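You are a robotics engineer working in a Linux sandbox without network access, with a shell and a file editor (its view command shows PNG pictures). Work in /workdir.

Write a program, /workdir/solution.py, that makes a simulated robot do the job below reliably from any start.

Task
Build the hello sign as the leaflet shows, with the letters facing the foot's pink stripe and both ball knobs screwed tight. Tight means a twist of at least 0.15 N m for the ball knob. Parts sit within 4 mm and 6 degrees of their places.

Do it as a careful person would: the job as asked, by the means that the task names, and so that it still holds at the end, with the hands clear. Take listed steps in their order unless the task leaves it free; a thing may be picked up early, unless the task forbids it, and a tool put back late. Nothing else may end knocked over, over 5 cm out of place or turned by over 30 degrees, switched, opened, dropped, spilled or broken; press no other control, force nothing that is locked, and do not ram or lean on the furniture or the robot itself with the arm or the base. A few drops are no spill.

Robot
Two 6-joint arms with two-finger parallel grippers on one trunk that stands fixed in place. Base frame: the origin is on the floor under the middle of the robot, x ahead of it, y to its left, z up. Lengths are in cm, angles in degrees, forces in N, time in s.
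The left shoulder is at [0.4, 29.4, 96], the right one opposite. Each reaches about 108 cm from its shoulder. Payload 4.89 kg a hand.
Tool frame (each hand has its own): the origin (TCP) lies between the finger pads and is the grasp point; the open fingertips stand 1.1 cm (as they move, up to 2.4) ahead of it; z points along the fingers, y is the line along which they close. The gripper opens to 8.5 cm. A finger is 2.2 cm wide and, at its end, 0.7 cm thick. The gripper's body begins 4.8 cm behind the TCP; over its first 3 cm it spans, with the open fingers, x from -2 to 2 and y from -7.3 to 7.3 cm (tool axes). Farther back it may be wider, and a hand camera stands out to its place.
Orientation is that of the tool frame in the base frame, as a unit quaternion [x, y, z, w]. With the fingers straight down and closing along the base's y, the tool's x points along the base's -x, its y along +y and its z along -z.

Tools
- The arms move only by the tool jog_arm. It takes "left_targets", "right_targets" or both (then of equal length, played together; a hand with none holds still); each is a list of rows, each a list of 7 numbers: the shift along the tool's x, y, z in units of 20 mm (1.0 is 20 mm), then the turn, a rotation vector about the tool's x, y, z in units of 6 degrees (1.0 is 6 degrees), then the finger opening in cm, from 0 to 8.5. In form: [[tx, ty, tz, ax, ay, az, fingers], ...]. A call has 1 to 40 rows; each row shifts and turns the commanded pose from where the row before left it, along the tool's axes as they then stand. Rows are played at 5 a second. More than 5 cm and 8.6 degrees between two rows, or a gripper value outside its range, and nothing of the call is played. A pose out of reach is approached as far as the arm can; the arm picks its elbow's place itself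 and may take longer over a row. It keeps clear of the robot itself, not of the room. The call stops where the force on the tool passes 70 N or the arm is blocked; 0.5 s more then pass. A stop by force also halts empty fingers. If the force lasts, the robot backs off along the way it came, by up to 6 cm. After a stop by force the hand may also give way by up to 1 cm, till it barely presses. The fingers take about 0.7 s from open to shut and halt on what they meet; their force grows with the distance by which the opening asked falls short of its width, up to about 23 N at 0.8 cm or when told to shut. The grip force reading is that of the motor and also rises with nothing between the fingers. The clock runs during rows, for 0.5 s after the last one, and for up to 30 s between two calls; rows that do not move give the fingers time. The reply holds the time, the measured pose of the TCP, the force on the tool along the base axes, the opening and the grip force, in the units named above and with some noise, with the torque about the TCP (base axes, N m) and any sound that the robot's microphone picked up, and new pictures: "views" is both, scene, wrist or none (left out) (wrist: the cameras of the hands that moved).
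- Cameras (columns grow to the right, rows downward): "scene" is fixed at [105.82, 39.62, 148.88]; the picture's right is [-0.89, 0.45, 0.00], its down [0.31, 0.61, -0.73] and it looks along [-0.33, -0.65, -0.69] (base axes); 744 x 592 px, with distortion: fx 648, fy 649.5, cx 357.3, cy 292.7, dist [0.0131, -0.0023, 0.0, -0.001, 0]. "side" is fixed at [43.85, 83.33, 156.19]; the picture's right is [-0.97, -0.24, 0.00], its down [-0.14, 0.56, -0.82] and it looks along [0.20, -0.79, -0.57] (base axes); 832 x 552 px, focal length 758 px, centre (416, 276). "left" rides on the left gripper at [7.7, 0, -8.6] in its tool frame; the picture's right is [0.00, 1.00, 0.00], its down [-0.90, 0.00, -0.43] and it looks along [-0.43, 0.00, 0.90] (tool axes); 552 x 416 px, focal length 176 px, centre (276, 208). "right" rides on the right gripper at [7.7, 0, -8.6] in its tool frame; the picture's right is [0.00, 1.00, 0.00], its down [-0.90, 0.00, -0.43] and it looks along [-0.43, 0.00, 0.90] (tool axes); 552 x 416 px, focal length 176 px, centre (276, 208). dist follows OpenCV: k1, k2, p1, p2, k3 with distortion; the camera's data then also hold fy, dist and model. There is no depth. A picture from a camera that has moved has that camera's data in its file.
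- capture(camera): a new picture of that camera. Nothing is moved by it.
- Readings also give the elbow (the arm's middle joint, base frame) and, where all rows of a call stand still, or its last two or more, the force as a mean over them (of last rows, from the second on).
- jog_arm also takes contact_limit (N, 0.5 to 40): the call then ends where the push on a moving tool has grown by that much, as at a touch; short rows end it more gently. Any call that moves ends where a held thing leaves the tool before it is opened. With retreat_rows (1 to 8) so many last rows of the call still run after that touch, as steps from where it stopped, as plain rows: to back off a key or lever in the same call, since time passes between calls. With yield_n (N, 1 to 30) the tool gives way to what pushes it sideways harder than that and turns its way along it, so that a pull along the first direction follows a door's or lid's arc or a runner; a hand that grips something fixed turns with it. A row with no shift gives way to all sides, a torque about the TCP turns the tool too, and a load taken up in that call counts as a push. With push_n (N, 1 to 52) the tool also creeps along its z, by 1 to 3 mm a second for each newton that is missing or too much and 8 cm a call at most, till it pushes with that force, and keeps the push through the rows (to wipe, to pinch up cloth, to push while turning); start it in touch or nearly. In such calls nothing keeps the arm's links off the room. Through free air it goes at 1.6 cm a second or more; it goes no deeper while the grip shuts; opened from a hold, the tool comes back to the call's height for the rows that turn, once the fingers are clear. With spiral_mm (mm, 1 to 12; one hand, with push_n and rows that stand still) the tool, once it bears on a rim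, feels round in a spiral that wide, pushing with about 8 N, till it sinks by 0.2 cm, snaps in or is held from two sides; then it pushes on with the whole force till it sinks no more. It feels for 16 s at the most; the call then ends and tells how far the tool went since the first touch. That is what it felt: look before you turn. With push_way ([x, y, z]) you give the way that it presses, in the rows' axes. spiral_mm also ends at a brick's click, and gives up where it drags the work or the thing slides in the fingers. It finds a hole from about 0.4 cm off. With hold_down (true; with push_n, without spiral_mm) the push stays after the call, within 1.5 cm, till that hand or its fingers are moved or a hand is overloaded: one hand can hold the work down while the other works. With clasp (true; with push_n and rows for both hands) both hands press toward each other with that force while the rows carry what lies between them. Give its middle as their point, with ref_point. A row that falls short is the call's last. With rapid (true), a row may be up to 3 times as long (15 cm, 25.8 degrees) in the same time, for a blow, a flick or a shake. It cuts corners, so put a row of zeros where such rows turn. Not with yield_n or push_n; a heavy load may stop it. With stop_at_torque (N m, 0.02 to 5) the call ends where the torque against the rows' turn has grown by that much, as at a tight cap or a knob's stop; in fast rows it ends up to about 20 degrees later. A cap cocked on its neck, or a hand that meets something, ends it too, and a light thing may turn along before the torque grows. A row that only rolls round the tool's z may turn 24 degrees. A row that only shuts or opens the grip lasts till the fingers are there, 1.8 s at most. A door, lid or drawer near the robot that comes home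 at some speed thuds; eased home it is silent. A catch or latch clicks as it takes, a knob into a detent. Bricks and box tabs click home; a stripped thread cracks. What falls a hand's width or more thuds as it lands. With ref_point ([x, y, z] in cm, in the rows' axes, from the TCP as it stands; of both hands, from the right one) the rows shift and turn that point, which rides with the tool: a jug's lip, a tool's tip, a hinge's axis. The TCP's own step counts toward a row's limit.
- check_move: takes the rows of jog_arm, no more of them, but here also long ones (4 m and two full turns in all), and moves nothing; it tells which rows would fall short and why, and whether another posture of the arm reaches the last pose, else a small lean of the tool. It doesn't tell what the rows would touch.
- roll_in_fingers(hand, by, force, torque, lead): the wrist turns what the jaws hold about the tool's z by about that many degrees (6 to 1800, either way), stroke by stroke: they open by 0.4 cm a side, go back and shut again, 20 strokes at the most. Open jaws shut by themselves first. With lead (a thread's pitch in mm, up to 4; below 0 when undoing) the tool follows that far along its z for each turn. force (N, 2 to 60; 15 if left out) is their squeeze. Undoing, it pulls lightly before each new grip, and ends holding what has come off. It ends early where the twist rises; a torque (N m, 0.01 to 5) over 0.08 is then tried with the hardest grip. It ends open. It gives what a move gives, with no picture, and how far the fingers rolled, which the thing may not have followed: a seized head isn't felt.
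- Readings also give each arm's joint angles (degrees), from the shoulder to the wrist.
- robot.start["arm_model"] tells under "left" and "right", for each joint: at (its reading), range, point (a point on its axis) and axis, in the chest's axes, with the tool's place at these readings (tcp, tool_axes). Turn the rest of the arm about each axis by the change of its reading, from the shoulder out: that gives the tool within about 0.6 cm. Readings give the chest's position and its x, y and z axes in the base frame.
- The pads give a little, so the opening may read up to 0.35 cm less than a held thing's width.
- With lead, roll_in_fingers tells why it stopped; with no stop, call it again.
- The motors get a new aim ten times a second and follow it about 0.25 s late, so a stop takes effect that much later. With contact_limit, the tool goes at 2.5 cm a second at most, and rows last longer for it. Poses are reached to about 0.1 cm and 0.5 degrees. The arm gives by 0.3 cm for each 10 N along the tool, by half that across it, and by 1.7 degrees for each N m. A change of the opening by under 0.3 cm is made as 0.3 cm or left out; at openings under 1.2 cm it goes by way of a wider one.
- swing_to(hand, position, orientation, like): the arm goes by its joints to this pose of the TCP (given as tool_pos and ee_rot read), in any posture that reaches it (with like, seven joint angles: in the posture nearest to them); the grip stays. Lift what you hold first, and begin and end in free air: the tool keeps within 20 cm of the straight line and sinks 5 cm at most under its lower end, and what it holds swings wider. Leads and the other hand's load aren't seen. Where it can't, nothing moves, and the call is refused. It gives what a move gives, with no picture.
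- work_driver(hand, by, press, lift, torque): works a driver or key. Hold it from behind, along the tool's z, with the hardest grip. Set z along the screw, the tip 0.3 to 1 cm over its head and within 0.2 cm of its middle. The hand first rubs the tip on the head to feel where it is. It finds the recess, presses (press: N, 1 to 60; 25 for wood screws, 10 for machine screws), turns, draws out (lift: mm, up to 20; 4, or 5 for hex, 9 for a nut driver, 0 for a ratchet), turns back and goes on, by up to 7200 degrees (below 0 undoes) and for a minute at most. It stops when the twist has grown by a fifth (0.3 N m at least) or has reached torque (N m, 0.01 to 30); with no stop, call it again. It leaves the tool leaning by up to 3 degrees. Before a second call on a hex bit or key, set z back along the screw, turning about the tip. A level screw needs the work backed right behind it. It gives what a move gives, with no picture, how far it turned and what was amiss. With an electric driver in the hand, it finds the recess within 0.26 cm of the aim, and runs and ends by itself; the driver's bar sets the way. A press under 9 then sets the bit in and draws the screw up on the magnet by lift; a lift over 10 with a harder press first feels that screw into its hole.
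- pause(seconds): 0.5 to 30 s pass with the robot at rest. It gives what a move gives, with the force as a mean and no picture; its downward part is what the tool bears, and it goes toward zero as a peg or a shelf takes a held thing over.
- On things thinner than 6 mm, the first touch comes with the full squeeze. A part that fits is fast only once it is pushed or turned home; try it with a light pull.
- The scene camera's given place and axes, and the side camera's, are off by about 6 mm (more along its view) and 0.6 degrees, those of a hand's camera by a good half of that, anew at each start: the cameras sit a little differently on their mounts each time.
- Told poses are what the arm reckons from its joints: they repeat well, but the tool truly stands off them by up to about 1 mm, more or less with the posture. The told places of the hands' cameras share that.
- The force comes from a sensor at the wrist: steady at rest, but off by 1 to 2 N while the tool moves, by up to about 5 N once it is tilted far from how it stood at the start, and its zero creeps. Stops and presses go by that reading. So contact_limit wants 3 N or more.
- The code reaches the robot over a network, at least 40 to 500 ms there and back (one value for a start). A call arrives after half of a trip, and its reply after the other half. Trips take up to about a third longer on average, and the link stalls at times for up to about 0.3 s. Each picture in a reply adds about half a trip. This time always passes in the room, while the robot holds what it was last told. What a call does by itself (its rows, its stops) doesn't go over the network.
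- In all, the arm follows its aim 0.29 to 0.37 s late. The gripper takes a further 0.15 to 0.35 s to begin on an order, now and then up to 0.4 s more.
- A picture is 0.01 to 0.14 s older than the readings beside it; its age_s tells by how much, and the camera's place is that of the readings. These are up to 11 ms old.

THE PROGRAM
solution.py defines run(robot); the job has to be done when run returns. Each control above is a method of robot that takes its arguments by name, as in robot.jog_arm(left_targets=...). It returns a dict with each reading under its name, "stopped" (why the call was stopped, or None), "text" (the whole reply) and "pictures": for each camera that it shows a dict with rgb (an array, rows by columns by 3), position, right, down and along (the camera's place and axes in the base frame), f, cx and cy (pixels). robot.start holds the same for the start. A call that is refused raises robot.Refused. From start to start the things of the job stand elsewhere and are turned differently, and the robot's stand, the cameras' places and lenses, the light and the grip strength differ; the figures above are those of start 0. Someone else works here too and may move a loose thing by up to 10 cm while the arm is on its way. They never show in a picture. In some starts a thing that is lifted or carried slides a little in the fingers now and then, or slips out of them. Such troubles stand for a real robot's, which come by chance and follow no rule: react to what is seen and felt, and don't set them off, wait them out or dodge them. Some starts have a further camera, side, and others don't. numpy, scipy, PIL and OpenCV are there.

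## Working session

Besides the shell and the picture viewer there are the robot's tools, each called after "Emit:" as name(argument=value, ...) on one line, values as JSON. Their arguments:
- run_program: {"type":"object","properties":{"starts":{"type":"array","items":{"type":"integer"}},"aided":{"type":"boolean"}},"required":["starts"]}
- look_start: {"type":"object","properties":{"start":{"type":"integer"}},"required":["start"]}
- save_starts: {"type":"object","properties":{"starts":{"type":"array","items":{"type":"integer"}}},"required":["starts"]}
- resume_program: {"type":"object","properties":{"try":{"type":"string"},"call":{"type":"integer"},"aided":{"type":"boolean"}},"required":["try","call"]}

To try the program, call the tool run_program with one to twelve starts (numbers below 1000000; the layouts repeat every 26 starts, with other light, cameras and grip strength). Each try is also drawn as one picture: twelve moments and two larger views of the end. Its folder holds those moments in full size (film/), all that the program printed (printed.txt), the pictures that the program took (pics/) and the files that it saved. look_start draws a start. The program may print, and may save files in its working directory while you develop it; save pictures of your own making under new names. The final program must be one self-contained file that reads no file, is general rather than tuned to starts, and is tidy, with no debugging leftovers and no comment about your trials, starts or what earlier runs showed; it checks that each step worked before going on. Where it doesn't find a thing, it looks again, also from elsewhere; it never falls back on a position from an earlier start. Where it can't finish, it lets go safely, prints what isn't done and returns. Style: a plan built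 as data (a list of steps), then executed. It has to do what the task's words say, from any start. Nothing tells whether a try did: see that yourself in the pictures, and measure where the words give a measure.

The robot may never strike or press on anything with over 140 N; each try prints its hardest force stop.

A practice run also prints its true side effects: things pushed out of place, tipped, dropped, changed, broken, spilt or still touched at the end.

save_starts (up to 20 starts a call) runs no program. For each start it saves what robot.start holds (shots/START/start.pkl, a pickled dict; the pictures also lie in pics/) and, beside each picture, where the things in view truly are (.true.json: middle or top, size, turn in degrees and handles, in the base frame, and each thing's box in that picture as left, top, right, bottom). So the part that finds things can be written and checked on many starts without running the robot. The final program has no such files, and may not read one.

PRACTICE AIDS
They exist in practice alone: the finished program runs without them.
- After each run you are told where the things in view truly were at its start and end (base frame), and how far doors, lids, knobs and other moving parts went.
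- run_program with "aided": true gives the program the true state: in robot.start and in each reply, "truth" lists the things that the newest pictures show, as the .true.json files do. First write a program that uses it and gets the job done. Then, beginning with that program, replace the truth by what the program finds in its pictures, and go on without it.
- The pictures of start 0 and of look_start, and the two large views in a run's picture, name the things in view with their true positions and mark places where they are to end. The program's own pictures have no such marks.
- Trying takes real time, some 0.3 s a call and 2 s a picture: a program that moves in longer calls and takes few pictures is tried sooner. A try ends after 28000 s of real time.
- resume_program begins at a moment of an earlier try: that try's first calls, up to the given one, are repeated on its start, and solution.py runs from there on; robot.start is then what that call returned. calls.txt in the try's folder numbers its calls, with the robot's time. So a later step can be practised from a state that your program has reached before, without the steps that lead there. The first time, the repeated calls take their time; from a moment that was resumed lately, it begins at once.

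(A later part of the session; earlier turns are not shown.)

```bash
cd /workdir && cat dev/i_build.py
```

```text
# ---------------------------------------------------------------- the plan

POST_TOP = 23.1     # above the table


@dataclass(eq=False)
class Step:
    """An action of the builder. To build a part in, it brings it from `depth` above to its `seat` in the foot's frame."""
    title: str
    action: str
    kind: Kind = None
    seat: np.ndarray = None
    depth: float = 0.0


def make_plan():
    """The leaflet's steps, with what has to be done before and after them. The foot's stripe is on its -y side."""
    ends = [("left", -1), ("right", 1)]
    tiles = zip((TILE_O, TILE_L, TILE_L, TILE_E, TILE_H), 5.9 + 3.8 * np.arange(5))
    holes = [(YELLOW_TULIP, -8, -2.1), (RED_TULIP, -8, 2.1), (PURPLE_TULIP, 8, 0)]
    return [
        Step("find the parts", "survey"),
        Step("have the foot within reach", "set_foot"),
        Step("lay out the parts that the sign would cut off", "lay_out"),
        *[Step(f"plug in the {name} post", "build_in", POST, shift(4 * end, 0, 0.6) @ turn(Z, 90 + 90 * end), 3.4)
          for name, end in ends],
        *[Step(f"slide in the {kind.name}", "build_in", kind, shift(z=z), POST_TOP + 1.9 - z) for kind, z in tiles],
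        Step("put on the top rail", "build_in", RAIL, shift(z=23.7), 2.2),
        *[Step(f"screw on the {name} knob", "build_in", KNOB, shift(4.35 * end, 0, 26.2), 1.0) for name, end in ends],
        Step("plug in the heart", "build_in", HEART, shift(z=23.2), 1.1),
        *[Step(f"plug in the {kind.name}", "build_in", kind, shift(x, y, 0.6), 3.4) for kind, x, y in holes],
        Step("draw the hand back", "withdraw")]


# ---------------------------------------------------------------- building

HOPS = np.array([   # along the hand camera's line of sight, across it, and the turn
    (0, 0, 0), (0.2, 0, 0), (-0.2, 0, 0), (0, 0, 2.2), (0, 0, -2.2), *(0.2 * turn(Z, [60, 240, 120, 300])[:, :3, 0]),
    (0, 0, 4.4), (0, 0, -4.4), *(0.4 * turn(Z, np.arange(12) * 150)[:, :3, 0])])
IN_HAND = (0.25, 0.04, 0.25, 0.4, 3.0, 0.4)     # how far a held part may be off, in the tool's axes
IN_SOCKET = (0.02, 0.02, 0.002, 0.7, 0.7, 1.0)
SLIGHTLY = (0.3, 0.3, 0.002, 0.02, 0.02, 4.0)
SEATED = (0.2, 0.2, 0.4, 1.0, 1.0, 2.0)
GUIDED = 1.4        # what is in this deep slides home by itself
TIGHT = 0.22        # N m


@dataclass
class Errand:
    """A part that is to go to one of its `goals`.

    With `then`, the obstacles of a later time, it is only put aside for now, away from the things of `keep_off`.
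    """
    part: Thing
    goals: callable
    then: Boxes = None
    keep_off: tuple = ()


class Builder:
    """Carries out a plan with one arm; the other one waits out of the way."""

    def __init__(self, robot, plan):
        arms = [Arm(robot, side) for side in ("left", "right")]
        self.bench = Bench(find_table(first_views(robot, arms)))
        middle = self.bench.place(*WORK_MIDDLE)
        self.arm, self.other_arm = sorted(arms, key=lambda arm: np.linalg.norm(arm.linkage.base - middle))
        self.mover = Mover(self.arm, self.bench)
        self.planner, self.eyes = self.mover.planner, Eyes(self.mover)
        self.todo = list(plan)
        self.part_for = {}                      # by step
        self.handling = None                    # the part last reached for, its stance then, and the grasp
        self.mishaps = collections.Counter()    # by part and grasp
        self.doubts = collections.Counter()     # by part: how often it looked wrong in the fingers

    @property
    def foot(self):
        return self.bench.of(FOOT)[0]

    @property
    def steps(self):
        """The steps still to come in which a part is built in."""
        return [step for step in self.todo if step.kind]

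    def step_of(self, part):
        return next(step for step in self.steps if self.part_for[step] is part)

    def goals(self, step, foot=None):
        """The stances in which a step's part may be let go. A tile slides down the rest of its grooves by itself."""
        foot = self.foot.pose if foot is None else foot
        return [Stance(foot @ shift(z=height) @ step.seat, step.depth - height + 1, 0.15 * height, self.foot,
                       2 if step.kind is KNOB else 65) for height in np.arange(0, max(step.depth - 3.8, 0.5))]

    def future(self, step, foot=None):
        """The obstacles as they will be at a step, leaving out the parts that are loose now."""
        foot = self.foot.pose if foot is None else foot
        built = [s.kind.boxes.at(foot @ s.seat) for s in self.steps[:self.steps.index(step)]]
        return Boxes.joined([self.bench.obstacles(self.foot, *self.bench.loose()), FOOT.boxes.at(foot), *built])

    # ---- getting ready

    def survey(self, _):
        self.bench.idle_arm = self.arm.boxes
        Mover(self.other_arm, self.bench).park()
        self.bench.idle_arm = self.other_arm.boxes
        self.eyes.survey()
        self.eyes.catch_up()
        for kind in (POST, KNOB):   # of two like steps, the one farther from the arm comes first
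            first = next(n for n, step in enumerate(self.todo) if step.kind is kind)
            self.todo[first:first + 2] = sorted(self.todo[first:first + 2], key=lambda step: -np.linalg.norm(
                (self.foot.pose @ step.seat)[:3, 3] - self.arm.linkage.base))
        self.share_out()

    def share_out(self):
        """Gives each step its part; of two like parts, the one that is easier to have for it."""
        for kind in PARTS:
            steps, parts = [step for step in self.steps if step.kind is kind], self.bench.of(kind)
            if len(parts) > 1:
                parts = min(itertools.permutations(parts), key=lambda order: sum(map(self.effort, order, steps)))
            self.part_for.update(zip(steps, parts))

    def effort(self, part, step):
        """The cost of building a part in from where it is, as the sign will be at a step."""
        moves = self.planner.moves(part.kind, self.bench.stance(part), self.goals(step), lambda: self.stopovers(part),
                                   self.future(step))
        return moves[0].cost if moves else 1000

    def within_reach(self, step, foot):
        prices = self.planner.prices(step.kind, self.goals(step, foot), self.future(step, foot).grown(0.1))[0]
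        return np.isfinite(prices).any()

    def set_foot(self, _):
        """Leaves the foot where it is if the hand gets at all its seats there, else moves it as little as will do."""
        foot = self.foot
        hardest = sorted(self.steps, key=lambda step: self.within_reach(step, foot.pose))
        if self.within_reach(hardest[0], foot.pose):
            return
        changes = [(x, y, angle) for x in range(-4, 5) for y in range(-4, 5) for angle in (0, -10, 10, -20, 20)
                   if 0 < np.hypot(x, y) <= 4]
        poses = np.array([shift(x, y) @ foot.pose @ turn(Z, angle) for x, y, angle in changes])
        rooms = [clearance(poses[:, None] @ FOOT.boxes.frames, FOOT.boxes.halves, self.bench.blinds(foot, *without), 1) > 0.5
                 for without in ([], self.bench.loose())]
        costs = np.linalg.norm(np.array(changes) * (1, 1, 0.1), axis=1) + 3 * ~rooms[0]
        for frame in poses[rooms[1]][np.argsort(costs[rooms[1]])]:
            outward = 0.7 * unit((frame[:3, 3] - self.arm.linkage.base) * (1, 1, 0))
            if all(self.within_reach(step, pose(outward) @ frame) for step in hardest):
                return self.move_foot(frame)

    def move_foot(self, frame):
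        for part in self.bench.loose():
            if Thing(FOOT, frame).room(part.boxes) < 0.5:
                self.put_aside(part, [self.foot])
        self.put(self.foot, self.bring(self.foot, lambda: [Stance(frame)]))
        self.eyes.examine(self.foot)
        self.share_out()

    def lay_out(self, _):
        for step in self.steps:
            with contextlib.suppress(Blocked):
                for _ in range(3):
                    if self.effort(self.part_for[step], step) < 1000:
                        break
                    self.put_aside(self.part_for[step])

    # ---- moving parts

    def stopovers(self, part, keep_off=(), without=()):
        """Where a part can be left for a while: on the table, a post in a socket or the holder, a tulip in the block."""
        others = Boxes.joined([self.bench.blinds(part, *without), *(thing.boxes.grown(5) for thing in keep_off)])
        (block,), (holder,), holes, beds = self.bench.of(BLOCK), self.bench.of(HOLDER), [], []
        if part.kind is POST:
            holes = [Stance(self.foot.pose @ step.seat @ half, 4.4, 1.0, self.foot)
                     for step in self.steps if step.kind is POST for half in HALF_TURN]
            beds = [Stance(holder.pose @ half @ shift(z=1) @ rest, 2.3, 1.0) for half in HALF_TURN for rest in LYING_POST]
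        if part.kind in TULIPS:
            holes = [Stance(block.pose @ shift(x, 0, 0.6), 3.6, 1.0, block) for x in BLOCK_HOLES]
        return [*self.bench.stopovers(part.kind, others, self.arm.linkage.base),
                *(hole for hole in holes if others.distances(hole.pose[:3, 3] + 10 * Z).min() > 1),
                *(bed for bed in beds if Thing(POST, shift(z=1) @ bed.pose).room(others) > 0.8)]

    def moves(self, errand, *without):
        """The next moves of an errand, the best first; as they would be without some other parts."""
        part = errand.part
        moves = self.planner.moves(
            part.kind, self.bench.stance(part), errand.goals(), lambda: self.stopovers(part, errand.keep_off, without),
            self.bench.obstacles(part, *without), errand.then)
        return sorted(moves, key=lambda move: move.cost + 2 * self.mishaps[part, move.grasp])

    def put_aside(self, part, keep_off=()):
        """Sets a part down on a free place, from which it can be taken when its step comes."""
        step = self.step_of(part)
        later = [self.part_for[s] for s in self.steps[self.steps.index(step) + 1:]]
        then = Boxes.joined([self.future(step), *(thing.boxes for thing in later if thing not in keep_off)])
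        self.put(part, self.pick_up(Errand(part, lambda: self.goals(step), then, keep_off)))

    def bring(self, part, goals):
        """Brings a part above one of its goals, setting it down and taking it anew where one grasp will not do."""
        for _ in range(6):
            move = self.pick_up(Errand(part, goals))
            if move.last:
                return move
            self.put(part, move)
        raise Trouble(f"the {part.kind.name} does not come to lie so that it can be built in")

    def pick_up(self, errand):
        """Takes a part and carries it above the place where it is to go next."""
        part, cleared = errand.part, []
        for _ in range(10):
            self.eyes.catch_up()
            move = next((move for move in self.moves(errand)[:8] if self.reach_for(part, move)), None)
            if move:
                planned, believed = inverse(part.pose) @ move.source, part.pose
                if self.check_bench(part) and apart(part.pose, believed)[0] < 0.7:
                    self.carry(part, move, part.pose @ planned)
                    return move
            elif not (self.drag(errand, True) or self.clear_way(errand, cleared) or self.drag(errand, False)):
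                raise Blocked(f"the hand cannot get at the {part.kind.name}")
        raise Trouble(f"the {part.kind.name} cannot be taken")

    def reach_for(self, part, move):
        grasps = part.kind.grasps
        return self.mover.approach(move.source @ grasps.tools[move.grasp], grasps.widths[move.grasp] + PLAY + move.wider)

    def check_bench(self, part):
        """A last look before a grasp corrects the part's pose. Tells whether things are still where they were."""
        views = self.eyes.glance()
        if self.eyes.refit(part, views, SLIGHTLY) is False:
            self.eyes.doubt(part, views)
        return all(thing.sure or thing.kind is LEAFLET for thing in self.bench.things)

    def carry(self, part, move, source):
        stance = self.bench.stance(part)
        self.eyes.views, self.eyes.alarms[part], self.handling = [], 0, (part, stance, move.grasp)
        self.mover.take(part, move, source)
        self.mover.lift(stance.rise)
        if not self.mover.travel(self.mover.tool_for(shift(z=move.stance.rise) @ move.target)):
            raise Trouble(f"there is no free way for the {part.kind.name}")

    def clear_way(self, errand, cleared):
        """Puts aside one of the parts that keep the hand from an errand, or take the room for it, if there are any."""
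        part = errand.part
        others = sorted((thing for thing in self.bench.loose() if thing not in (part, *errand.keep_off, *cleared)),
                        key=lambda thing: -thing.room(part.boxes, 100))
        if len(errand.keep_off) > 4 or not self.moves(errand, *others):
            return False
        blockers = others
        for thing in others:
            fewer = [blocker for blocker in blockers if blocker is not thing]
            blockers = fewer if self.moves(errand, *fewer) else blockers
        wanted = Thing(part.kind, self.moves(errand, *blockers)[0].target)
        for blocker in reversed(blockers):
            with contextlib.suppress(Blocked):
                self.put_aside(blocker, [*errand.keep_off, part, wanted])
                cleared.append(blocker)
                return True
        return False

    def drag(self, errand, all_the_way):
        """Slides a part with a fingertip to where it is easier to take; `all_the_way`, only to where it can be taken."""
        part, frame = errand.part, errand.part.pose
        if part.kind not in PARTS or self.bench.stance(part).host:
            return False
        drags = self.planner.drags(part.kind, frame, self.bench.free_shifts(part), self.bench.obstacles(part),
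                                   self.bench.place(*WORK_MIDDLE))
        for step, tool in itertools.islice(drags, 4):
            part.pose = pose(step) @ frame
            enough = not all_the_way or self.moves(errand)
            part.pose = frame
            if enough and self.mover.approach(tool, 0):
                self.eyes.views, part.pose, part.sure = [], pose(step) @ frame, False
                self.mover.drag(tool, step)
                return True
        return False

    def put(self, part, move):
        """Lets the held part down, onto the table or into its host, and lets go of it."""
        host, depth = move.stance.host, move.stance.rise - 1
        if host is None:
            part.sure = self.mover.set_down(move.target) and part.kind not in (KNOB, HEART, *TULIPS)   # these roll or tip
        else:
            target = inverse(host.pose) @ move.target
            self.enter(part, host, shift(z=depth) @ target, min(0.55 * depth, 0.8))
            if part.kind is KNOB:
                self.screw()
            elif self.mover.lower(shift(z=-0.1) @ host.pose @ target, 0.5, 5) > max(0.4, depth - GUIDED):
                raise Trouble(f"the {part.kind.name} does not go home")
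            part.pose = host.pose @ target
            self.mover.release()
        self.handling = None

    # ---- building parts in

    def build_in(self, step):
        """Brings a step's part into its seat, unless it has dropped into that, and sees that it sits there."""
        part = self.part_for[step]
        if not self.sits(part, step):
            self.put(part, self.bring(part, lambda: self.goals(step)))
            if not self.sits(part, step):
                raise Trouble(f"the {part.kind.name} is not seen in its place")
        part.seated = part.sure = True

    def sits(self, part, step):
        """Whether a part that was let go in its seat, or right above that, is seen in it."""
        seat = self.foot.pose @ step.seat
        if np.linalg.norm((seat - part.pose)[:2, 3]) > 1 or differ(part.kind, part.pose, seat):
            return False
        part.pose = min(seat @ part.kind.alike, key=lambda like: apart(like, part.pose)[1])
        part.sure = self.eyes.confirm(part, SEATED) and apart(part.pose, seat)[0] < 0.6
        return part.sure

    def post_tops(self):
        """The foot's frame, shifted and turned as the tops of the posts have it."""
        tops = np.array([(inverse(self.foot.pose) @ post.pose @ (0, 0, 22.5, 1))[:2] for post in self.bench.of(POST)])
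        left, right = tops[tops[:, 0].argsort()]
        return self.foot.pose @ shift(*tops.mean(0)) @ turn(Z, heading(right - left))

    def sight(self, part, host, on_posts):
        """Sees how the part sits in the fingers, and how that stands which is to take it."""
        views = [self.eyes.capture(), self.eyes.capture("scene")]
        self.eyes.views, tool = [], self.arm.tool
        part.pose = tool @ self.mover.hold
        held_right = self.eyes.refit(part, views, IN_HAND, tool, (10, 6, 4, 2.5, 2))
        self.mover.hold = inverse(tool) @ part.pose
        if held_right is False and self.doubts[part] < 2:
            self.doubts[part] += 1
            raise Trouble(f"the {part.kind.name} does not sit in the fingers as it should")
        if self.eyes.refit(host, views, SLIGHTLY) is False:
            host.sure = False
            raise Trouble(f"the {host.kind.name} is not where it was")
        for post in self.bench.of(POST) if on_posts else ():
            self.eyes.refit(post, views, IN_SOCKET, post.pose @ shift(z=1.7))

    def enter(self, part, host, mouth, probe):
        """Brings the part `probe` deep into the mouth of its seat: by sight, and where that is not enough by feel."""
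        on_posts = mouth[2, 3] > POST_TOP
        hops = HOPS[HOPS[:, 2] == 0] if len(part.kind.alike) > 2 else HOPS
        for count in (5, len(hops)):
            self.sight(part, host, on_posts)
            found = self.mover.feel_in((self.post_tops() if on_posts else host.pose) @ mouth, probe, hops, count)
            if found is not None:
                self.mover.hold = self.mover.hold @ inverse(found) @ host.pose @ mouth
                return
        raise Trouble(f"the {part.kind.name} does not find its way in")

    def screw(self):
        """Turns the knob that has caught its stud till it is tight."""
        for _ in range(6):
            stopped = self.arm.call("roll_in_fingers", hand=self.arm.side, by=720, force=15, lead=1.0, torque=TIGHT)
            if "torque asked for" in stopped:
                return
        self.mover.release()
        raise Trouble("the knob does not come tight")

    def withdraw(self, _=None):
        self.mover.park()

    # ---- when things go wrong

    def do(self, step, attempts=6):
        """Does a step; after trouble it frees the hand and tries again."""
        for attempt in range(1, attempts + 1):
            try:
                self.free_hand()
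                return getattr(self, step.action)(step)
            except Trouble as trouble:
                print(f"Trouble while trying to {step.title}: {trouble}.")
                if attempt == attempts:
                    raise

    def free_hand(self):
        """Draws back from a part that was being handled; if that is still held, sets it down on a free place."""
        if self.handling is None:
            return
        (part, origin, grasp), mover = self.handling, self.mover
        self.mishaps[part, grasp] += 1
        self.eyes.views, part.sure = [], False
        if mover.part:
            part.pose = self.arm.tool @ mover.hold
        if not mover.holding:
            mover.part = self.handling = None
            self.arm.grip(max(self.arm.opening, self.arm.gap + PLAY / 2))
            self.arm.line(self.arm.tool @ shift(z=-RUN_IN), contact_limit=15)
            return
        mover.lift(self.bench.stance(part).rise)
        obstacles, here = self.bench.obstacles(part), part.pose[:2, 3]
        held = Grasps(inverse(mover.hold)[None], part.kind.grasps.widths[[grasp]], np.zeros(1))
        stances = [stance for stance in self.stopovers(part)
                   if np.linalg.norm(stance.pose[:2, 3] - here) > (1.5 if stance.host else 6)]
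        moves = []
        if stances:
            costs, poses, _ = self.planner.prices(part.kind, stances, obstacles, grasps=held)
            moves = [Move(cost + 5 * bool(stance.host), grasp, None, 0, stance, target, False)
                     for cost, stance, target in zip(costs[:, 0], stances, poses[:, 0]) if np.isfinite(cost)]
        for move in [*sorted(moves, key=lambda move: move.cost)[:4], Move(0, grasp, None, 0, origin, origin.pose, False)]:
            if mover.travel(mover.tool_for(shift(z=move.stance.rise) @ move.target)):
                self.put(part, move)
                part.sure = False
                return
        raise Trouble(f"there is no place for the {part.kind.name}")

    def give_up(self):
        """Sets down what is held and draws the hand back."""
        for action in (self.free_hand, self.mover.let_go, self.withdraw):
            with contextlib.suppress(Trouble):
                action()


def run(robot):
    builder = Builder(robot, make_plan())
    try:
        while builder.todo:
            builder.do(builder.todo[0])
            builder.todo.pop(0)
    except Trouble:
        builder.give_up()
        print("Not done:", "; ".join(step.title for step in builder.todo))
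```

View /workdir/runs/037_start25/film.png

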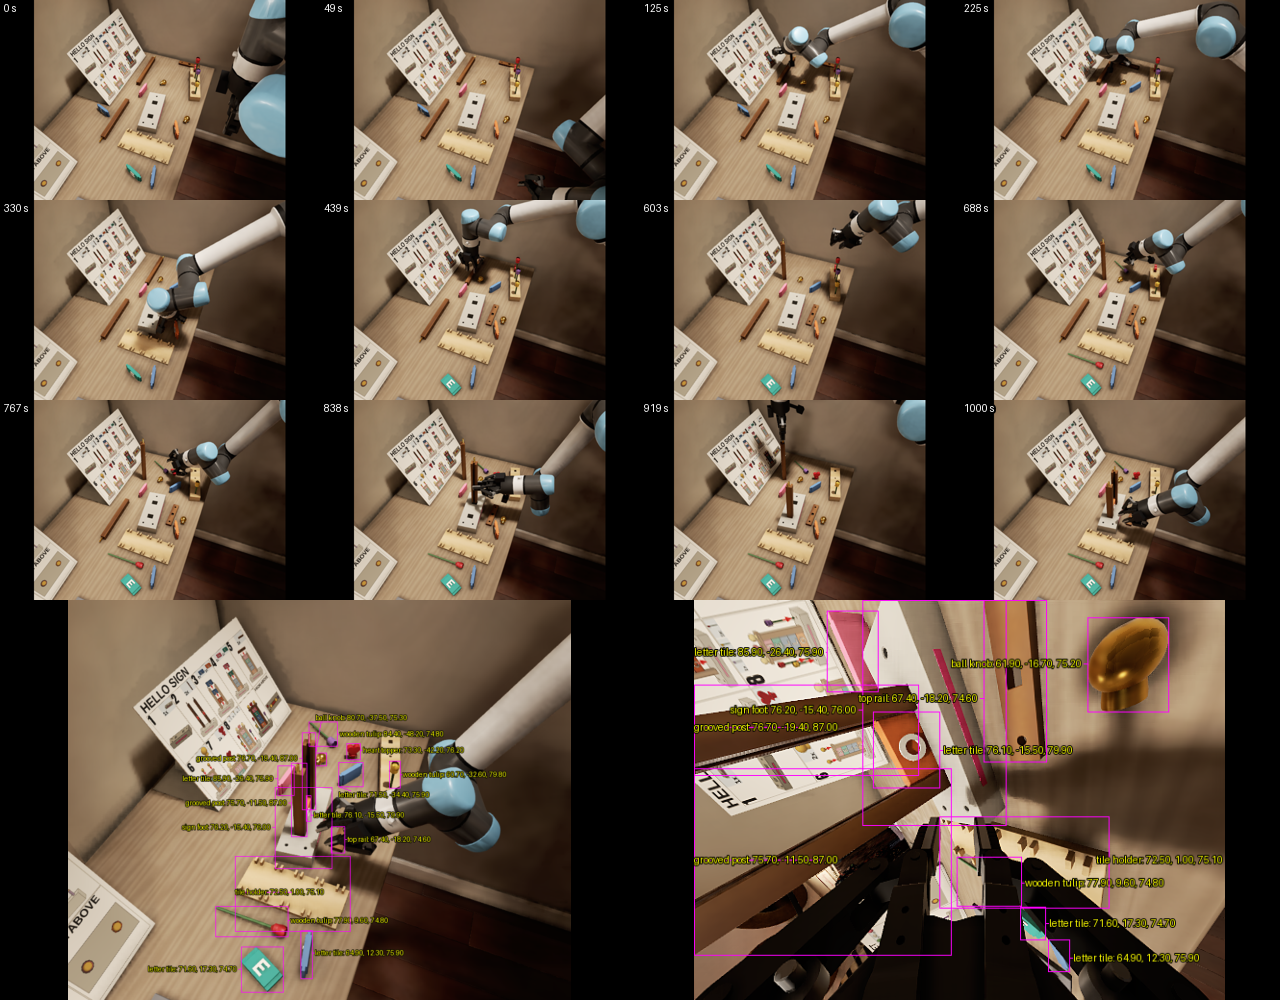

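```bash
cd /workdir && cat dev/x_log.py lg.py mkd.sh par.sh && ./mkd.sh x_log.py && cp -r dev v/dev_038 && (nohup ./par.sh mock.py {0..25} > v/mock_all.txt 2>&1 &) ; sleep 1
```

```text
# ---------------------------------------------------------------- dev only
import pickle, time, traceback, types
np.set_printoptions(precision=2,suppress=True,linewidth=200)
NAMES={'foot':'sign foot','post':'grooved post','rail':'top rail','knob':'ball knob','heart':'heart topper','tulip block':'tulip block','tile holder':'tile holder'}
D=types.SimpleNamespace(truth=[],n=0,b=None,f=open('log.txt','w'),caps=open('caps.pkl','wb'),t=0)
def log(*a):print(*a,file=D.f,flush=True)
def who(k=3,n=5):return '<'.join(f.name for f in traceback.extract_stack()[-k:-k-n:-1] if not f.name.startswith(('<','w_')))
def terr(th):
    k=th.kind;n=NAMES.get(k.name,'letter tile' if 'letter' in k.name else 'wooden tulip' if 'tulip' in k.name else None)
    c=[t for t in D.truth if t['name']==n]
    if not c or th.pose is None:return ''
    cs=k.boxes.corners();mid=carry(th.pose,[(cs.min(0)+cs.max(0))/2 if k is not KNOB else (0,0,-.275)])[0]
    t=min(c,key=lambda t:np.linalg.norm(t['centre']-mid));tilt=np.degrees(np.arccos(np.clip(th.pose[2,2],-1,1)))
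    return f"err {mid-t['centre']} yaw {(heading(th.pose[:3,0])-t['yaw']+180)%360-180:.0f} tilt {tilt:.0f}/{t['tilt']}"
class Logged:
    def __init__(s,robot):s._r=robot;s.start=robot.start;s.Refused=robot.Refused
    def __getattr__(s,name):
        def w_call(**kw):
            r=getattr(s._r,name)(**kw);D.n+=1;D.t=r.get('t',D.t)
            h='left' if 'left_targets' in kw else 'right' if 'right_targets' in kw else D.b.arm.side
            if name=='capture':
                if 'truth' in r:D.truth=list({(t['name'],tuple(t['centre'])):t for t in (D.truth if D.last=='capture' else [])+r['truth']}.values())
                D.pic=r['pictures'][kw['camera']];log(' ',D.n,'capture',kw['camera'],who(3,4))
            else:log(' ',D.n,name,who(5),len(kw.get(h+'_targets',[])),{k:v for k,v in kw.items() if 'targets' not in k and k!='views'} or '',D.t,r.get(h+'_tool_pos'),r.get(h+'_contact_force'),r.get(h+'_finger_gap'),r.get('stopped') or '',*[l for l in r['text'].split('\n') if 'sound' in l or (name=='roll_in_fingers' and 'roll' in l)])
            D.last=name;D.text=r['text']
            return r
        return w_call
def wrap(cls,name):
    def deco(f):
        old=getattr(cls,name);setattr(cls,name,lambda *a,**k:f(old,*a,**k))
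    return deco
@wrap(Builder,'__init__')
def w_init(old,b,*a):D.b=b;D.last='';old(b,*a)
@wrap(Eyes,'capture')
def w_cap(old,e,name=None):
    v=old(e,name);m=e.mover
    pickle.dump(dict(n=D.n,cam=name or e.arm.side,pic=D.pic,boxes=(v.robot_boxes.frames,v.robot_boxes.halves),error=v.camera.error,hue=v.table_hue,table=e.bench.table.pose,
        things=[(t.kind.name,t.pose,t.seated) for t in e.bench.things],truth=D.truth,tool=e.arm.tool,gap=e.arm.gap,joints=e.arm.joints,held=m.part and (e.bench.things.index(m.part),m.hold),who=who(3,4)),D.caps);D.caps.flush()
    return v
_find=find
def find(kind,views,table,blinds,*a,**k):
    t,lead=_find(kind,views,table,blinds,*a,**k)
    log('FIND',D.n,kind.name,len(views),'lead %.0f'%lead,*(['like %.0f %.2f'%likeness(t,views,blinds),t.middle,terr(t)] if t else ['NONE']))
    return t,lead
@wrap(Eyes,'refit')
def w_refit(old,e,t,views,spread,*a):
    p=t.pose;before=terr(t);r=old(e,t,views,spread,*a)
    log('REFIT',D.n,who(3,2),t.kind.name,r,'like %.0f %.2f'%likeness(t,views,e.bench.blinds(t)),'moved %.2f %.1f'%apart(p,t.pose),'|',before,'->',terr(t));return r
@wrap(Eyes,'glance')
def w_glance(old,e):
    r=old(e);u=[t.kind.name for t in e.bench.things if not t.sure and t.kind is not LEAFLET]
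    if u:log('DOUBT',D.n,u)
    return r
@wrap(Eyes,'survey')
def w_survey(old,e):
    old(e);log('TABLE',e.bench.table.pose[:3,3],heading(e.bench.table.pose[:3,0]),[c.error*[1,1,1,57,57,57] for c in e.cameras.values()])
@wrap(Builder,'carry')
def w_carry(old,b,part,m,src):
    g=part.kind.grasps;sl=lambda P:round(np.degrees(np.arccos(min(1,-(P@g.tools[m.grasp])[2,2]))))
    log('CARRY',D.n,part.kind.name,'last' if m.last else 'host' if m.stance.host else 'table','cost %.1f'%m.cost,'g',m.grasp,g.widths[m.grasp],'slants',sl(m.source),sl(m.target),'wider',m.wider,'to',m.target[:3,3]);old(b,part,m,src)
@wrap(Builder,'do')
def w_do(old,b,step):
    log('STEP',D.n,step.title,'t',D.t,'cpu %.0f'%time.process_time());old(b,step)
    log('DONE',D.n,*[l for l in D.text.split('\n') if 'hardest' in l])
    pickle.dump(dict(table=b.bench.table.pose,things=[(t.kind.name,t.pose,t.sure,t.seated) for t in b.bench.things],errors={k:c.error for k,c in b.eyes.cameras.items()},idle=(b.bench.idle_arm.frames,b.bench.idle_arm.halves),
        todo=[(s.title,b.bench.things.index(b.part_for[s]) if s in b.part_for else None) for s in b.todo[1:]],side=b.arm.side),open(f'state{D.n}.pkl','wb'))
_print=print
def print(*a,**k):
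    _print(*a,**k)
    if 'file' not in k:log('PRINT',D.n,*a)
_run=run
def run(robot):
    pickle.dump(dict(robot.start),open('start.pkl','wb'))
    _run(Logged(robot));log('END',D.n,D.t,'cpu %.0f'%time.process_time())
import sys,re,glob
def short(l):return re.sub(r' +',' ',l.replace('err [','[').replace('letter ','').replace('Trouble while trying to ','').replace('; the commanded pose is now the measured one','').replace('[ ','[')).strip()[:190]
run=sys.argv[1].split('_')
for d in sorted(glob.glob(f'/workdir/runs/{int(run[0]):03d}_start{run[1] if len(run)>1 else "*"}')):
    L=open(d+'/log.txt').read().split('\n');print('==',d[-14:])
    if len(sys.argv)>2:
        a,b=int(sys.argv[2]),int(sys.argv[3])
        for l in L:
            m=re.search(r'\d+',l)
            if m and a<=int(m.group())<=b and not l.startswith('DONE'):print(short(l.replace('jog_arm ','').replace("'contact_limit'",'cl').split('; the comm')[0].replace('(right hand): the force on the tool changed by as much as was asked','TOUCH')))
        continue
    seq=[]
    for l in L:
        w=l.split()
        if not w or l.startswith('  '):continue
        errs=re.findall(r'err \[([^\]]*)\] yaw (\S+) tilt (\S+)/(\S+)',l);e=max(abs(float(x)) for x in errs[-1][0].split()) if errs else 0
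        if w[0]=='CARRY':
            m=re.match(r'CARRY (\d+) (.*) (last|host|table) cost.* g (\d+) ',l);seq.append(f"{m[1]}:{m[2].replace('letter ','').replace(' tulip','')}{dict(last='',host='^',table='~')[m[3]]}")
        elif w[0] in('PRINT','DOUBT') or w[0]=='REFIT' and (' True ' not in l or e>.45) or w[0]=='FIND' and ('NONE' in l or e>1):
            print(short(re.sub(r'\| .* ->','->',l)))
        elif w[0]=='END':print(' '.join(seq));print(l)
#!/bin/bash
./mk.sh a_geom.py b_arm.py c_kit.py d_plan.py e_arm.py f_see.py g_bench.py h_eyes.py i_build.py "$@"
#!/bin/bash
# par.sh script args... : two halves in parallel
export OMP_NUM_THREADS=1 OPENBLAS_NUM_THREADS=1
s=$1;shift;a=("$@");n=$(( (${#a[@]}+1)/2 ))
python3 $s ${a[@]:0:$n} > v/o1.txt 2>&1 & python3 $s ${a[@]:$n} > v/o2.txt 2>&1; wait; cat v/o1.txt v/o2.txt
```

Emit:
run_program(starts=[21,7,24,10], aided=true)

```text
start 21: the program ran to its end; ended at 2047 s after 705 calls; force stops 0; side effects: none; picture: runs/038_start21/film.png
truly, at the start (base frame, cm): sign foot middle [76.0, 48.0, 76.0], turned 140.0 degrees; grooved post middle [69.6, 66.6, 75.2], turned -139.0 degrees; grooved post middle [88.7, 47.3, 75.2], turned 47.0 degrees; letter tile middle [52.4, 56.2, 76.9], turned -71.0 degrees; letter tile middle [47.7, 42.4, 75.9], turned -1.0 degrees; letter tile middle [61.9, 48.5, 75.9], turned 145.0 degrees; letter tile middle [37.5, 56.4, 75.9], turned -112.0 degrees; letter tile middle [46.5, 68.1, 75.9], turned -114.0 degrees; top rail middle [81.8, 28.8, 74.6], turned 126.0 degrees; heart topper middle [81.1, 14.8, 78.3], turned -44.0 degrees; wooden tulip middle [77.2, 18.9, 82.3], turned -44.0 degrees; wooden tulip middle [69.1, 26.5, 79.8], turned -44.0 degrees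; wooden tulip middle [73.2, 22.5, 81.1], turned -44.0 degrees; ball knob middle [93.2, 21.6, 75.3], turned 53.0 degrees; ball knob middle [91.2, 30.5, 75.3], turned -100.0 degrees; tile holder middle [55.5, 59.6, 75.1], turned -38.0 degrees
truly, at the end (base frame, cm): sign foot middle [76.0, 48.0, 76.0], turned 140.0 degrees; grooved post middle [79.1, 45.4, 87.0], turned 141.0 degrees; grooved post middle [72.9, 50.6, 87.0], turned -39.0 degrees; letter tile middle [76.0, 48.1, 79.9], turned 140.0 degrees; letter tile middle [76.0, 48.1, 87.5], turned 140.0 degrees; letter tile middle [76.0, 48.1, 83.7], turned 140.0 degrees; letter tile middle [76.0, 48.1, 91.3], turned 140.0 degrees; letter tile middle [76.0, 48.1, 95.1], turned 140.0 degrees; top rail middle [76.0, 48.0, 97.7], turned -41.0 degrees; heart topper middle [76.0, 48.0, 99.5], turned 140.0 degrees; wooden tulip middle [80.7, 41.4, 82.3], turned 49.0 degrees; wooden tulip middle [83.3, 44.6, 79.8], turned 153.0 degrees; wooden tulip middle [69.9, 53.1, 81.1], turned -11.0 degrees; ball knob middle [72.6, 50.8, 99.9], turned 148.0 degrees; ball knob middle [79.3, 45.2, 99.9], turned 112.0 degrees
Trouble while trying to plug in the left post: stopped in row 5 (left hand): the held thing left the tool; the commanded pose is now the measured one.

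start 7: the program ran to its end; ended at 1508 s after 536 calls; force stops 0; side effects: none; picture: runs/038_start7/film.png
truly, at the start (base frame, cm): sign foot middle [88.9, -27.8, 76.0], turned 92.0 degrees; grooved post middle [97.4, -19.8, 75.2], turned -174.0 degrees; grooved post middle [99.6, -48.8, 75.2], turned -2.0 degrees; letter tile middle [70.8, 4.5, 75.9], turned 55.0 degrees; letter tile middle [76.1, -29.7, 75.9], turned 47.0 degrees; letter tile middle [69.9, -14.5, 75.9], turned 175.0 degrees; letter tile middle [76.7, -20.9, 75.9], turned -106.0 degrees; letter tile middle [84.4, 0.6, 75.9], turned 147.0 degrees; top rail middle [90.1, -48.5, 74.6], turned 52.0 degrees; heart topper middle [73.7, -59.5, 78.3], turned -81.0 degrees; wooden tulip middle [73.0, -53.9, 82.3], turned -81.0 degrees; wooden tulip middle [71.0, -43.0, 79.8], turned -81.0 degrees; wooden tulip middle [71.9, -48.6, 81.1], turned -81.0 degrees; ball knob middle [85.5, -61.8, 75.3], turned 30.0 degrees; ball knob middle [92.8, -57.4, 75.3], turned 176.0 degrees; hexagon bead middle [76.5, 20.2, 76.3], turned -90.0 degrees
truly, at the end (base frame, cm): sign foot middle [87.9, -27.8, 76.0], turned 92.0 degrees; grooved post middle [87.7, -23.8, 87.0], turned -89.0 degrees; grooved post middle [88.0, -31.7, 87.0], turned 91.0 degrees; letter tile middle [88.0, -27.7, 79.9], turned 92.0 degrees; letter tile middle [88.0, -27.7, 83.7], turned 92.0 degrees; letter tile middle [88.0, -27.7, 87.5], turned 92.0 degrees; letter tile middle [88.0, -27.7, 91.3], turned 92.0 degrees; letter tile middle [88.0, -27.7, 95.1], turned 92.0 degrees; top rail middle [87.9, -27.8, 97.7], turned 92.0 degrees; heart topper middle [87.9, -27.8, 99.5], turned 91.0 degrees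; wooden tulip middle [86.0, -35.8, 82.3], turned 2.0 degrees; wooden tulip middle [90.2, -35.5, 79.8], turned 108.0 degrees; wooden tulip middle [87.7, -19.9, 81.1], turned -30.0 degrees; ball knob middle [88.0, -32.1, 99.9], turned 141.0 degrees; ball knob middle [87.7, -23.4, 99.9], turned 165.0 degrees

start 24: the program ran to its end; ended at 1682 s after 680 calls; force stops 0; side effects: none; picture: runs/038_start24/film.png
truly, at the start (base frame, cm): sign foot middle [84.4, -20.1, 76.0], turned -92.0 degrees; grooved post middle [97.4, -0.9, 75.2], turned -179.0 degrees; grooved post middle [100.1, -37.8, 75.2], turned -2.0 degrees; letter tile middle [73.2, -24.7, 75.9], turned 150.0 degrees; letter tile middle [72.9, 9.9, 75.9], turned 42.0 degrees; letter tile middle [82.0, 0.1, 76.9], turned -127.0 degrees; letter tile middle [74.8, -15.2, 75.9], turned 121.0 degrees; letter tile middle [103.0, -0.4, 75.9], turned -62.0 degrees; top rail middle [94.5, -34.2, 74.6], turned -79.0 degrees; heart topper middle [73.1, -48.5, 78.3], turned -84.0 degrees; wooden tulip middle [72.7, -42.8, 82.3], turned -84.0 degrees; wooden tulip middle [71.3, -31.9, 79.8], turned -84.0 degrees; wooden tulip middle [71.9, -37.5, 81.1], turned -84.0 degrees; ball knob middle [84.5, -54.9, 75.3], turned 156.0 degrees; ball knob middle [85.7, -39.0, 75.3], turned 14.0 degrees; tile holder middle [82.5, 1.0, 75.1], turned -90.0 degrees
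truly, at the end (base frame, cm): sign foot middle [84.4, -20.1, 76.0], turned -92.0 degrees; grooved post middle [84.5, -16.1, 87.0], turned -92.0 degrees; grooved post middle [84.3, -24.1, 87.0], turned 87.0 degrees; letter tile middle [84.3, -20.1, 79.9], turned -92.0 degrees; letter tile middle [84.3, -20.1, 83.7], turned -91.0 degrees; letter tile middle [84.3, -20.1, 87.5], turned -91.0 degrees; letter tile middle [84.3, -20.1, 91.3], turned -91.0 degrees; letter tile middle [84.3, -20.1, 95.1], turned -92.0 degrees; top rail middle [84.4, -20.0, 97.7], turned -90.0 degrees; heart topper middle [84.4, -20.0, 99.5], turned 88.0 degrees; wooden tulip middle [86.6, -12.2, 82.3], turned -46.0 degrees; wooden tulip middle [82.5, -12.2, 79.8], turned -15.0 degrees; wooden tulip middle [84.1, -28.1, 81.1], turned 76.0 degrees; ball knob middle [84.3, -24.4, 99.9], turned -55.0 degrees; ball knob middle [84.5, -15.7, 99.9], turned -174.0 degrees
Trouble while trying to plug in the left post: the post does not find its way in.

start 10: the program ran to its end; ended at 1175 s after 482 calls; force stops 0; side effects: none; picture: runs/038_start10/film.png
truly, at the start (base frame, cm): sign foot middle [85.1, -32.5, 76.0], turned -89.0 degrees; grooved post middle [103.1, -10.2, 75.2], turned 176.0 degrees; grooved post middle [102.0, -39.3, 75.2], turned 9.0 degrees; letter tile middle [95.7, -7.8, 74.7], turned -104.0 degrees; letter tile middle [70.3, -19.3, 75.9], turned -77.0 degrees; letter tile middle [93.5, -19.2, 75.9], turned -170.0 degrees; letter tile middle [90.9, 9.0, 75.9], turned -158.0 degrees; letter tile middle [77.0, -19.9, 75.9], turned -96.0 degrees; top rail middle [94.4, -43.4, 74.6], turned 93.0 degrees; heart topper middle [70.2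, -55.2, 78.3], turned -89.0 degrees; wooden tulip middle [70.2, -49.5, 82.3], turned -89.0 degrees; wooden tulip middle [69.7, -38.5, 79.8], turned -89.0 degrees; wooden tulip middle [69.8, -44.1, 81.1], turned -89.0 degrees; ball knob middle [85.6, -60.0, 75.3], turned -157.0 degrees; ball knob middle [80.0, -49.7, 75.3], turned -55.0 degrees; tulip block middle [70.0, -47.0, 75.6], turned -89.0 degrees
truly, at the end (base frame, cm): sign foot middle [85.1, -32.5, 76.0], turned -89.0 degrees; grooved post middle [84.9, -28.5, 87.0], turned -89.0 degrees; grooved post middle [85.2, -36.5, 87.0], turned 91.0 degrees; letter tile middle [85.0, -32.6, 79.9], turned 92.0 degrees; letter tile middle [85.0, -32.5, 83.7], turned -88.0 degrees; letter tile middle [85.0, -32.6, 87.5], turned -87.0 degrees; letter tile middle [85.0, -32.6, 91.3], turned -87.0 degrees; letter tile middle [85.0, -32.6, 95.1], turned -86.0 degrees; top rail middle [85.1, -32.5, 97.7], turned -86.0 degrees; heart topper middle [70.2, -55.2, 78.3], turned -89.0 degrees; wooden tulip middle [70.2, -49.5, 82.3], turned -89.0 degrees; wooden tulip middle [69.7, -38.5, 79.8], turned -89.0 degrees; wooden tulip middle [69.8, -44.1, 81.1], turned -89.0 degrees; ball knob middle [85.9, -62.8, 75.3], turned -88.0 degrees; ball knob middle [84.8, -28.1, 99.9], turned 109.0 degrees
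Trouble while trying to screw on the right knob: the hand cannot get at the knob.
Trouble while trying to screw on the right knob: the hand cannot get at the knob.
Trouble while trying to screw on the right knob: the hand cannot get at the knob.
Trouble while trying to screw on the right knob: the hand cannot get at the knob.
Trouble while trying to screw on the right knob: the hand cannot get at the knob.
Trouble while trying to screw on the right knob: the hand cannot get at the knob.
Not done: screw on the right knob; plug in the heart; plug in the yellow tulip; plug in the red tulip; plug in the purple tulip; draw the hand back
```

```bash
cd /workdir && python3 lg.py 38; cat v/mock_all.txt | cut -c1-200
```

```text
== ns/038_start10
DOUBT 199 ['knob']
DOUBT 377 ['knob']
PRINT 481 screw on the right knob: the hand cannot get at the knob.
PRINT 481 screw on the right knob: the hand cannot get at the knob.
PRINT 481 screw on the right knob: the hand cannot get at the knob.
PRINT 481 screw on the right knob: the hand cannot get at the knob.
PRINT 481 screw on the right knob: the hand cannot get at the knob.
PRINT 481 screw on the right knob: the hand cannot get at the knob.
PRINT 482 Not done: screw on the right knob; plug in the heart; plug in the yellow tulip; plug in the red tulip; plug in the purple tulip; draw the hand back
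63:post~ 82:post^ 127:post 146:post~ 161:post 186:O~ 220:O~ 234:O 256:L 280:L~ 293:L 316:E~ 330:E 353:H 390:rail 414:knob~ 437:knob~ 463:knob
END 482 1175.1 cpu 121
== ns/038_start21
PRINT 47 plug in the left post: stopped in row 5 (left hand): the held thing left the tool.
DOUBT 316 ['knob']
REFIT 316 check_bench knob False like 47 -0.06 moved 0.00 0.0 -> [-2.94 1.33 -0.02] yaw 79 tilt 75/75
43:post 61:post 107:post~ 121:post 179:O 204:L 228:L 251:E 272:H 294:rail 442:knob~ 463:knob~ 484:knob 509:knob~ 532:knob~ 561:knob 585:red~ 603:heart 624:yellow 648:red 671:purple
END 705 2047.2 cpu 165
== ns/038_start24
FIND 35 H 12 lead 0 like 327 0.44 [104.27 0.29 74.5 ] [1.27 0.69 -1.4 ] yaw 1 tilt 90/0
PRINT 175 plug in the left post: the post does not find its way in.
FIND 187 post 2 lead 2 like 174 0.86 [90.41 -6.31 75.2 ] [2.31 -0.01 -0. ] yaw 0 tilt 90/90
FIND 190 post 3 lead 2 like 225 0.88 [90.39 -6.31 75.2 ] [2.29 -0.01 -0. ] yaw 0 tilt 90/90
DOUBT 434 ['knob']
REFIT 434 check_bench knob False like 52 0.02 moved 0.00 0.0 -> [-1.59 2.48 -0.02] yaw 72 tilt 75/75
67:H~ 82:post~ 107:post^ 200:post^ 220:post 256:post~ 274:post 296:O 319:L 344:L 368:E 389:H 412:rail 446:knob~ 469:knob 501:knob~ 525:knob 551:red~ 570:heart 592:yellow 630:red 657:purple
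END 680 1681.4 cpu 113
== uns/038_start7
DOUBT 152 ['knob']
REFIT 243 sight E True like 69 0.69 moved 0.52 1.3 -> [-0.05 0. 0.55] yaw -0 tilt 2/0
46:foot 63:post^ 83:post 102:post~ 130:post 164:O 186:L 211:L 235:E 258:H 281:rail 300:knob~ 319:knob~ 340:knob 363:knob~ 384:knob~ 406:knob 430:red~ 449:heart 471:yellow 497:red 518:purple
END 536 1507.9 cpu 104
0 34s calls 384 rows 2632 pics 107 DRAG post~ post post~ post O L L~ L E~ E H rail knob~ knob knob~ knob red^ heart~ heart yellow red purple 
1 32s calls 373 rows 2630 pics 103 L^ post~ post post~ post O L L~ L E H rail~ rail knob~ knob knob~ knob red^ heart yellow red purple 
2 38s calls 350 rows 2449 pics 101 post~ post post O L L E H rail~ rail knob~ knob~ knob knob~ knob red^ heart yellow red purple 
3 32s calls 351 rows 2368 pics 99 post~ post post~ post O L L~ L E H rail knob~ knob knob~ knob red^ heart yellow red purple 
4 46s calls 401 rows 2774 pics 109 foot post~ post~ post post~ post O L L~ L E H rail knob~ knob knob~ knob red^ purple^ heart yellow red purple 
5 40s calls 330 rows 2350 pics 99 post post~ post O L L E H rail knob~ knob knob~ knob~ knob heart~ heart yellow red purple 
6 38s calls 382 rows 2589 pics 105 L^ post~ post post~ post O~ O L L E~ E H rail knob~ knob knob~ knob red^ heart yellow red purple 
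7 45s calls 356 rows 2307 pics 101 foot post~ post post~ post O L L E H rail knob~ knob knob~ knob red^ heart yellow red purple 
8 50s calls 439 rows 2891 pics 119 foot L^ post~ post post~ post O L L~ L E~ E DRAG H~ H DRAG rail~ rail knob~ knob knob~ knob red^ purple^ heart yellow red purple 
9 43s calls 382 rows 2524 pics 107 post~ post post~ post O~ O L L~ L E H~ H rail~ rail knob~ knob knob~ knob red^ heart yellow red purple 
10 49s calls 414 rows 2794 pics 107 post~ post~ post post~ post O~ O~ O L L~ L E~ E H rail red^ knob~ knob knob~ knob heart yellow red purple 
11 45s calls 352 rows 2417 pics 101 post~ post post~ post O L L E H rail knob~ knob~ knob knob~ knob red^ heart yellow red purple 
12 52s calls 405 rows 2732 pics 115 post~ post post~ post O~ O L L~ L E H rail knob~ knob~ knob knob~ knob~ knob red^ purple^ heart yellow red purple 
13 31s calls 383 rows 2603 pics 101 post~ post post~ post O~ O L L E H~ H rail~ rail knob~ knob knob~ knob red^ heart yellow red purple 
14 127s calls 478 rows 3137 pics 121 E^ L^ post^ DRAG post^ H^ post post O knob^ E^ L~ L~ L L E H~ H~ H rail knob~ knob~ knob knob red^ purple^ heart yellow red purple 
15 33s calls 355 rows 2373 pics 101 L^ post~ post post~ post O L L E H~ H rail knob~ knob knob~ knob heart~ heart yellow red purple 
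16 51s calls 413 rows 2726 pics 109 L^ DRAG H^ post~ post post~ post O~ O L L E H~ H rail knob~ knob knob~ knob~ knob red^ heart yellow red purple 
17 38s calls 371 rows 2471 pics 103 O^ post~ post post~ post O L~ L~ L L E H rail knob~ knob knob~ knob red^ heart yellow red purple 
18 50s calls 325 rows 2262 pics 95 post post~ post O~ O L L E H rail knob~ knob~ knob knob~ knob heart yellow red purple 
19 47s calls 369 rows 2505 pics 103 post~ post post~ post O~ O L L E H rail~ rail knob~ knob~ knob knob~ knob red^ heart yellow red purple 
20 32s calls 370 rows 2573 pics 101 L^ post~ post post~ post O L L E H~ H rail knob~ knob knob~ knob red^ heart yellow red purple 
21 59s calls 342 rows 2334 pics 101 post post~ post O L L E H rail knob~ knob~ knob knob~ knob~ knob heart~ heart yellow red purple 
22 63s calls 368 rows 2490 pics 109 knob^ post post~ post O L L E H rail~ rail knob~ knob~ knob knob~ knob~ knob heart~ heart yellow red purple 
23 51s calls 394 rows 2605 pics 107 E^ post~ post post~ post O L L~ L E H rail knob~ knob knob~ knob~ knob red^ heart yellow red purple 
24 45s calls 388 rows 2712 pics 105 DRAG H^ post~ post~ post DRAG post~ post O L L E H rail knob~ knob knob~ knob red^ heart yellow red purple 
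25 41s calls 367 rows 2509 pics 103 L^ DRAG rail^ post~ post post~ post O L L E H rail knob~ knob knob~ knob red^ heart yellow red purple 
```

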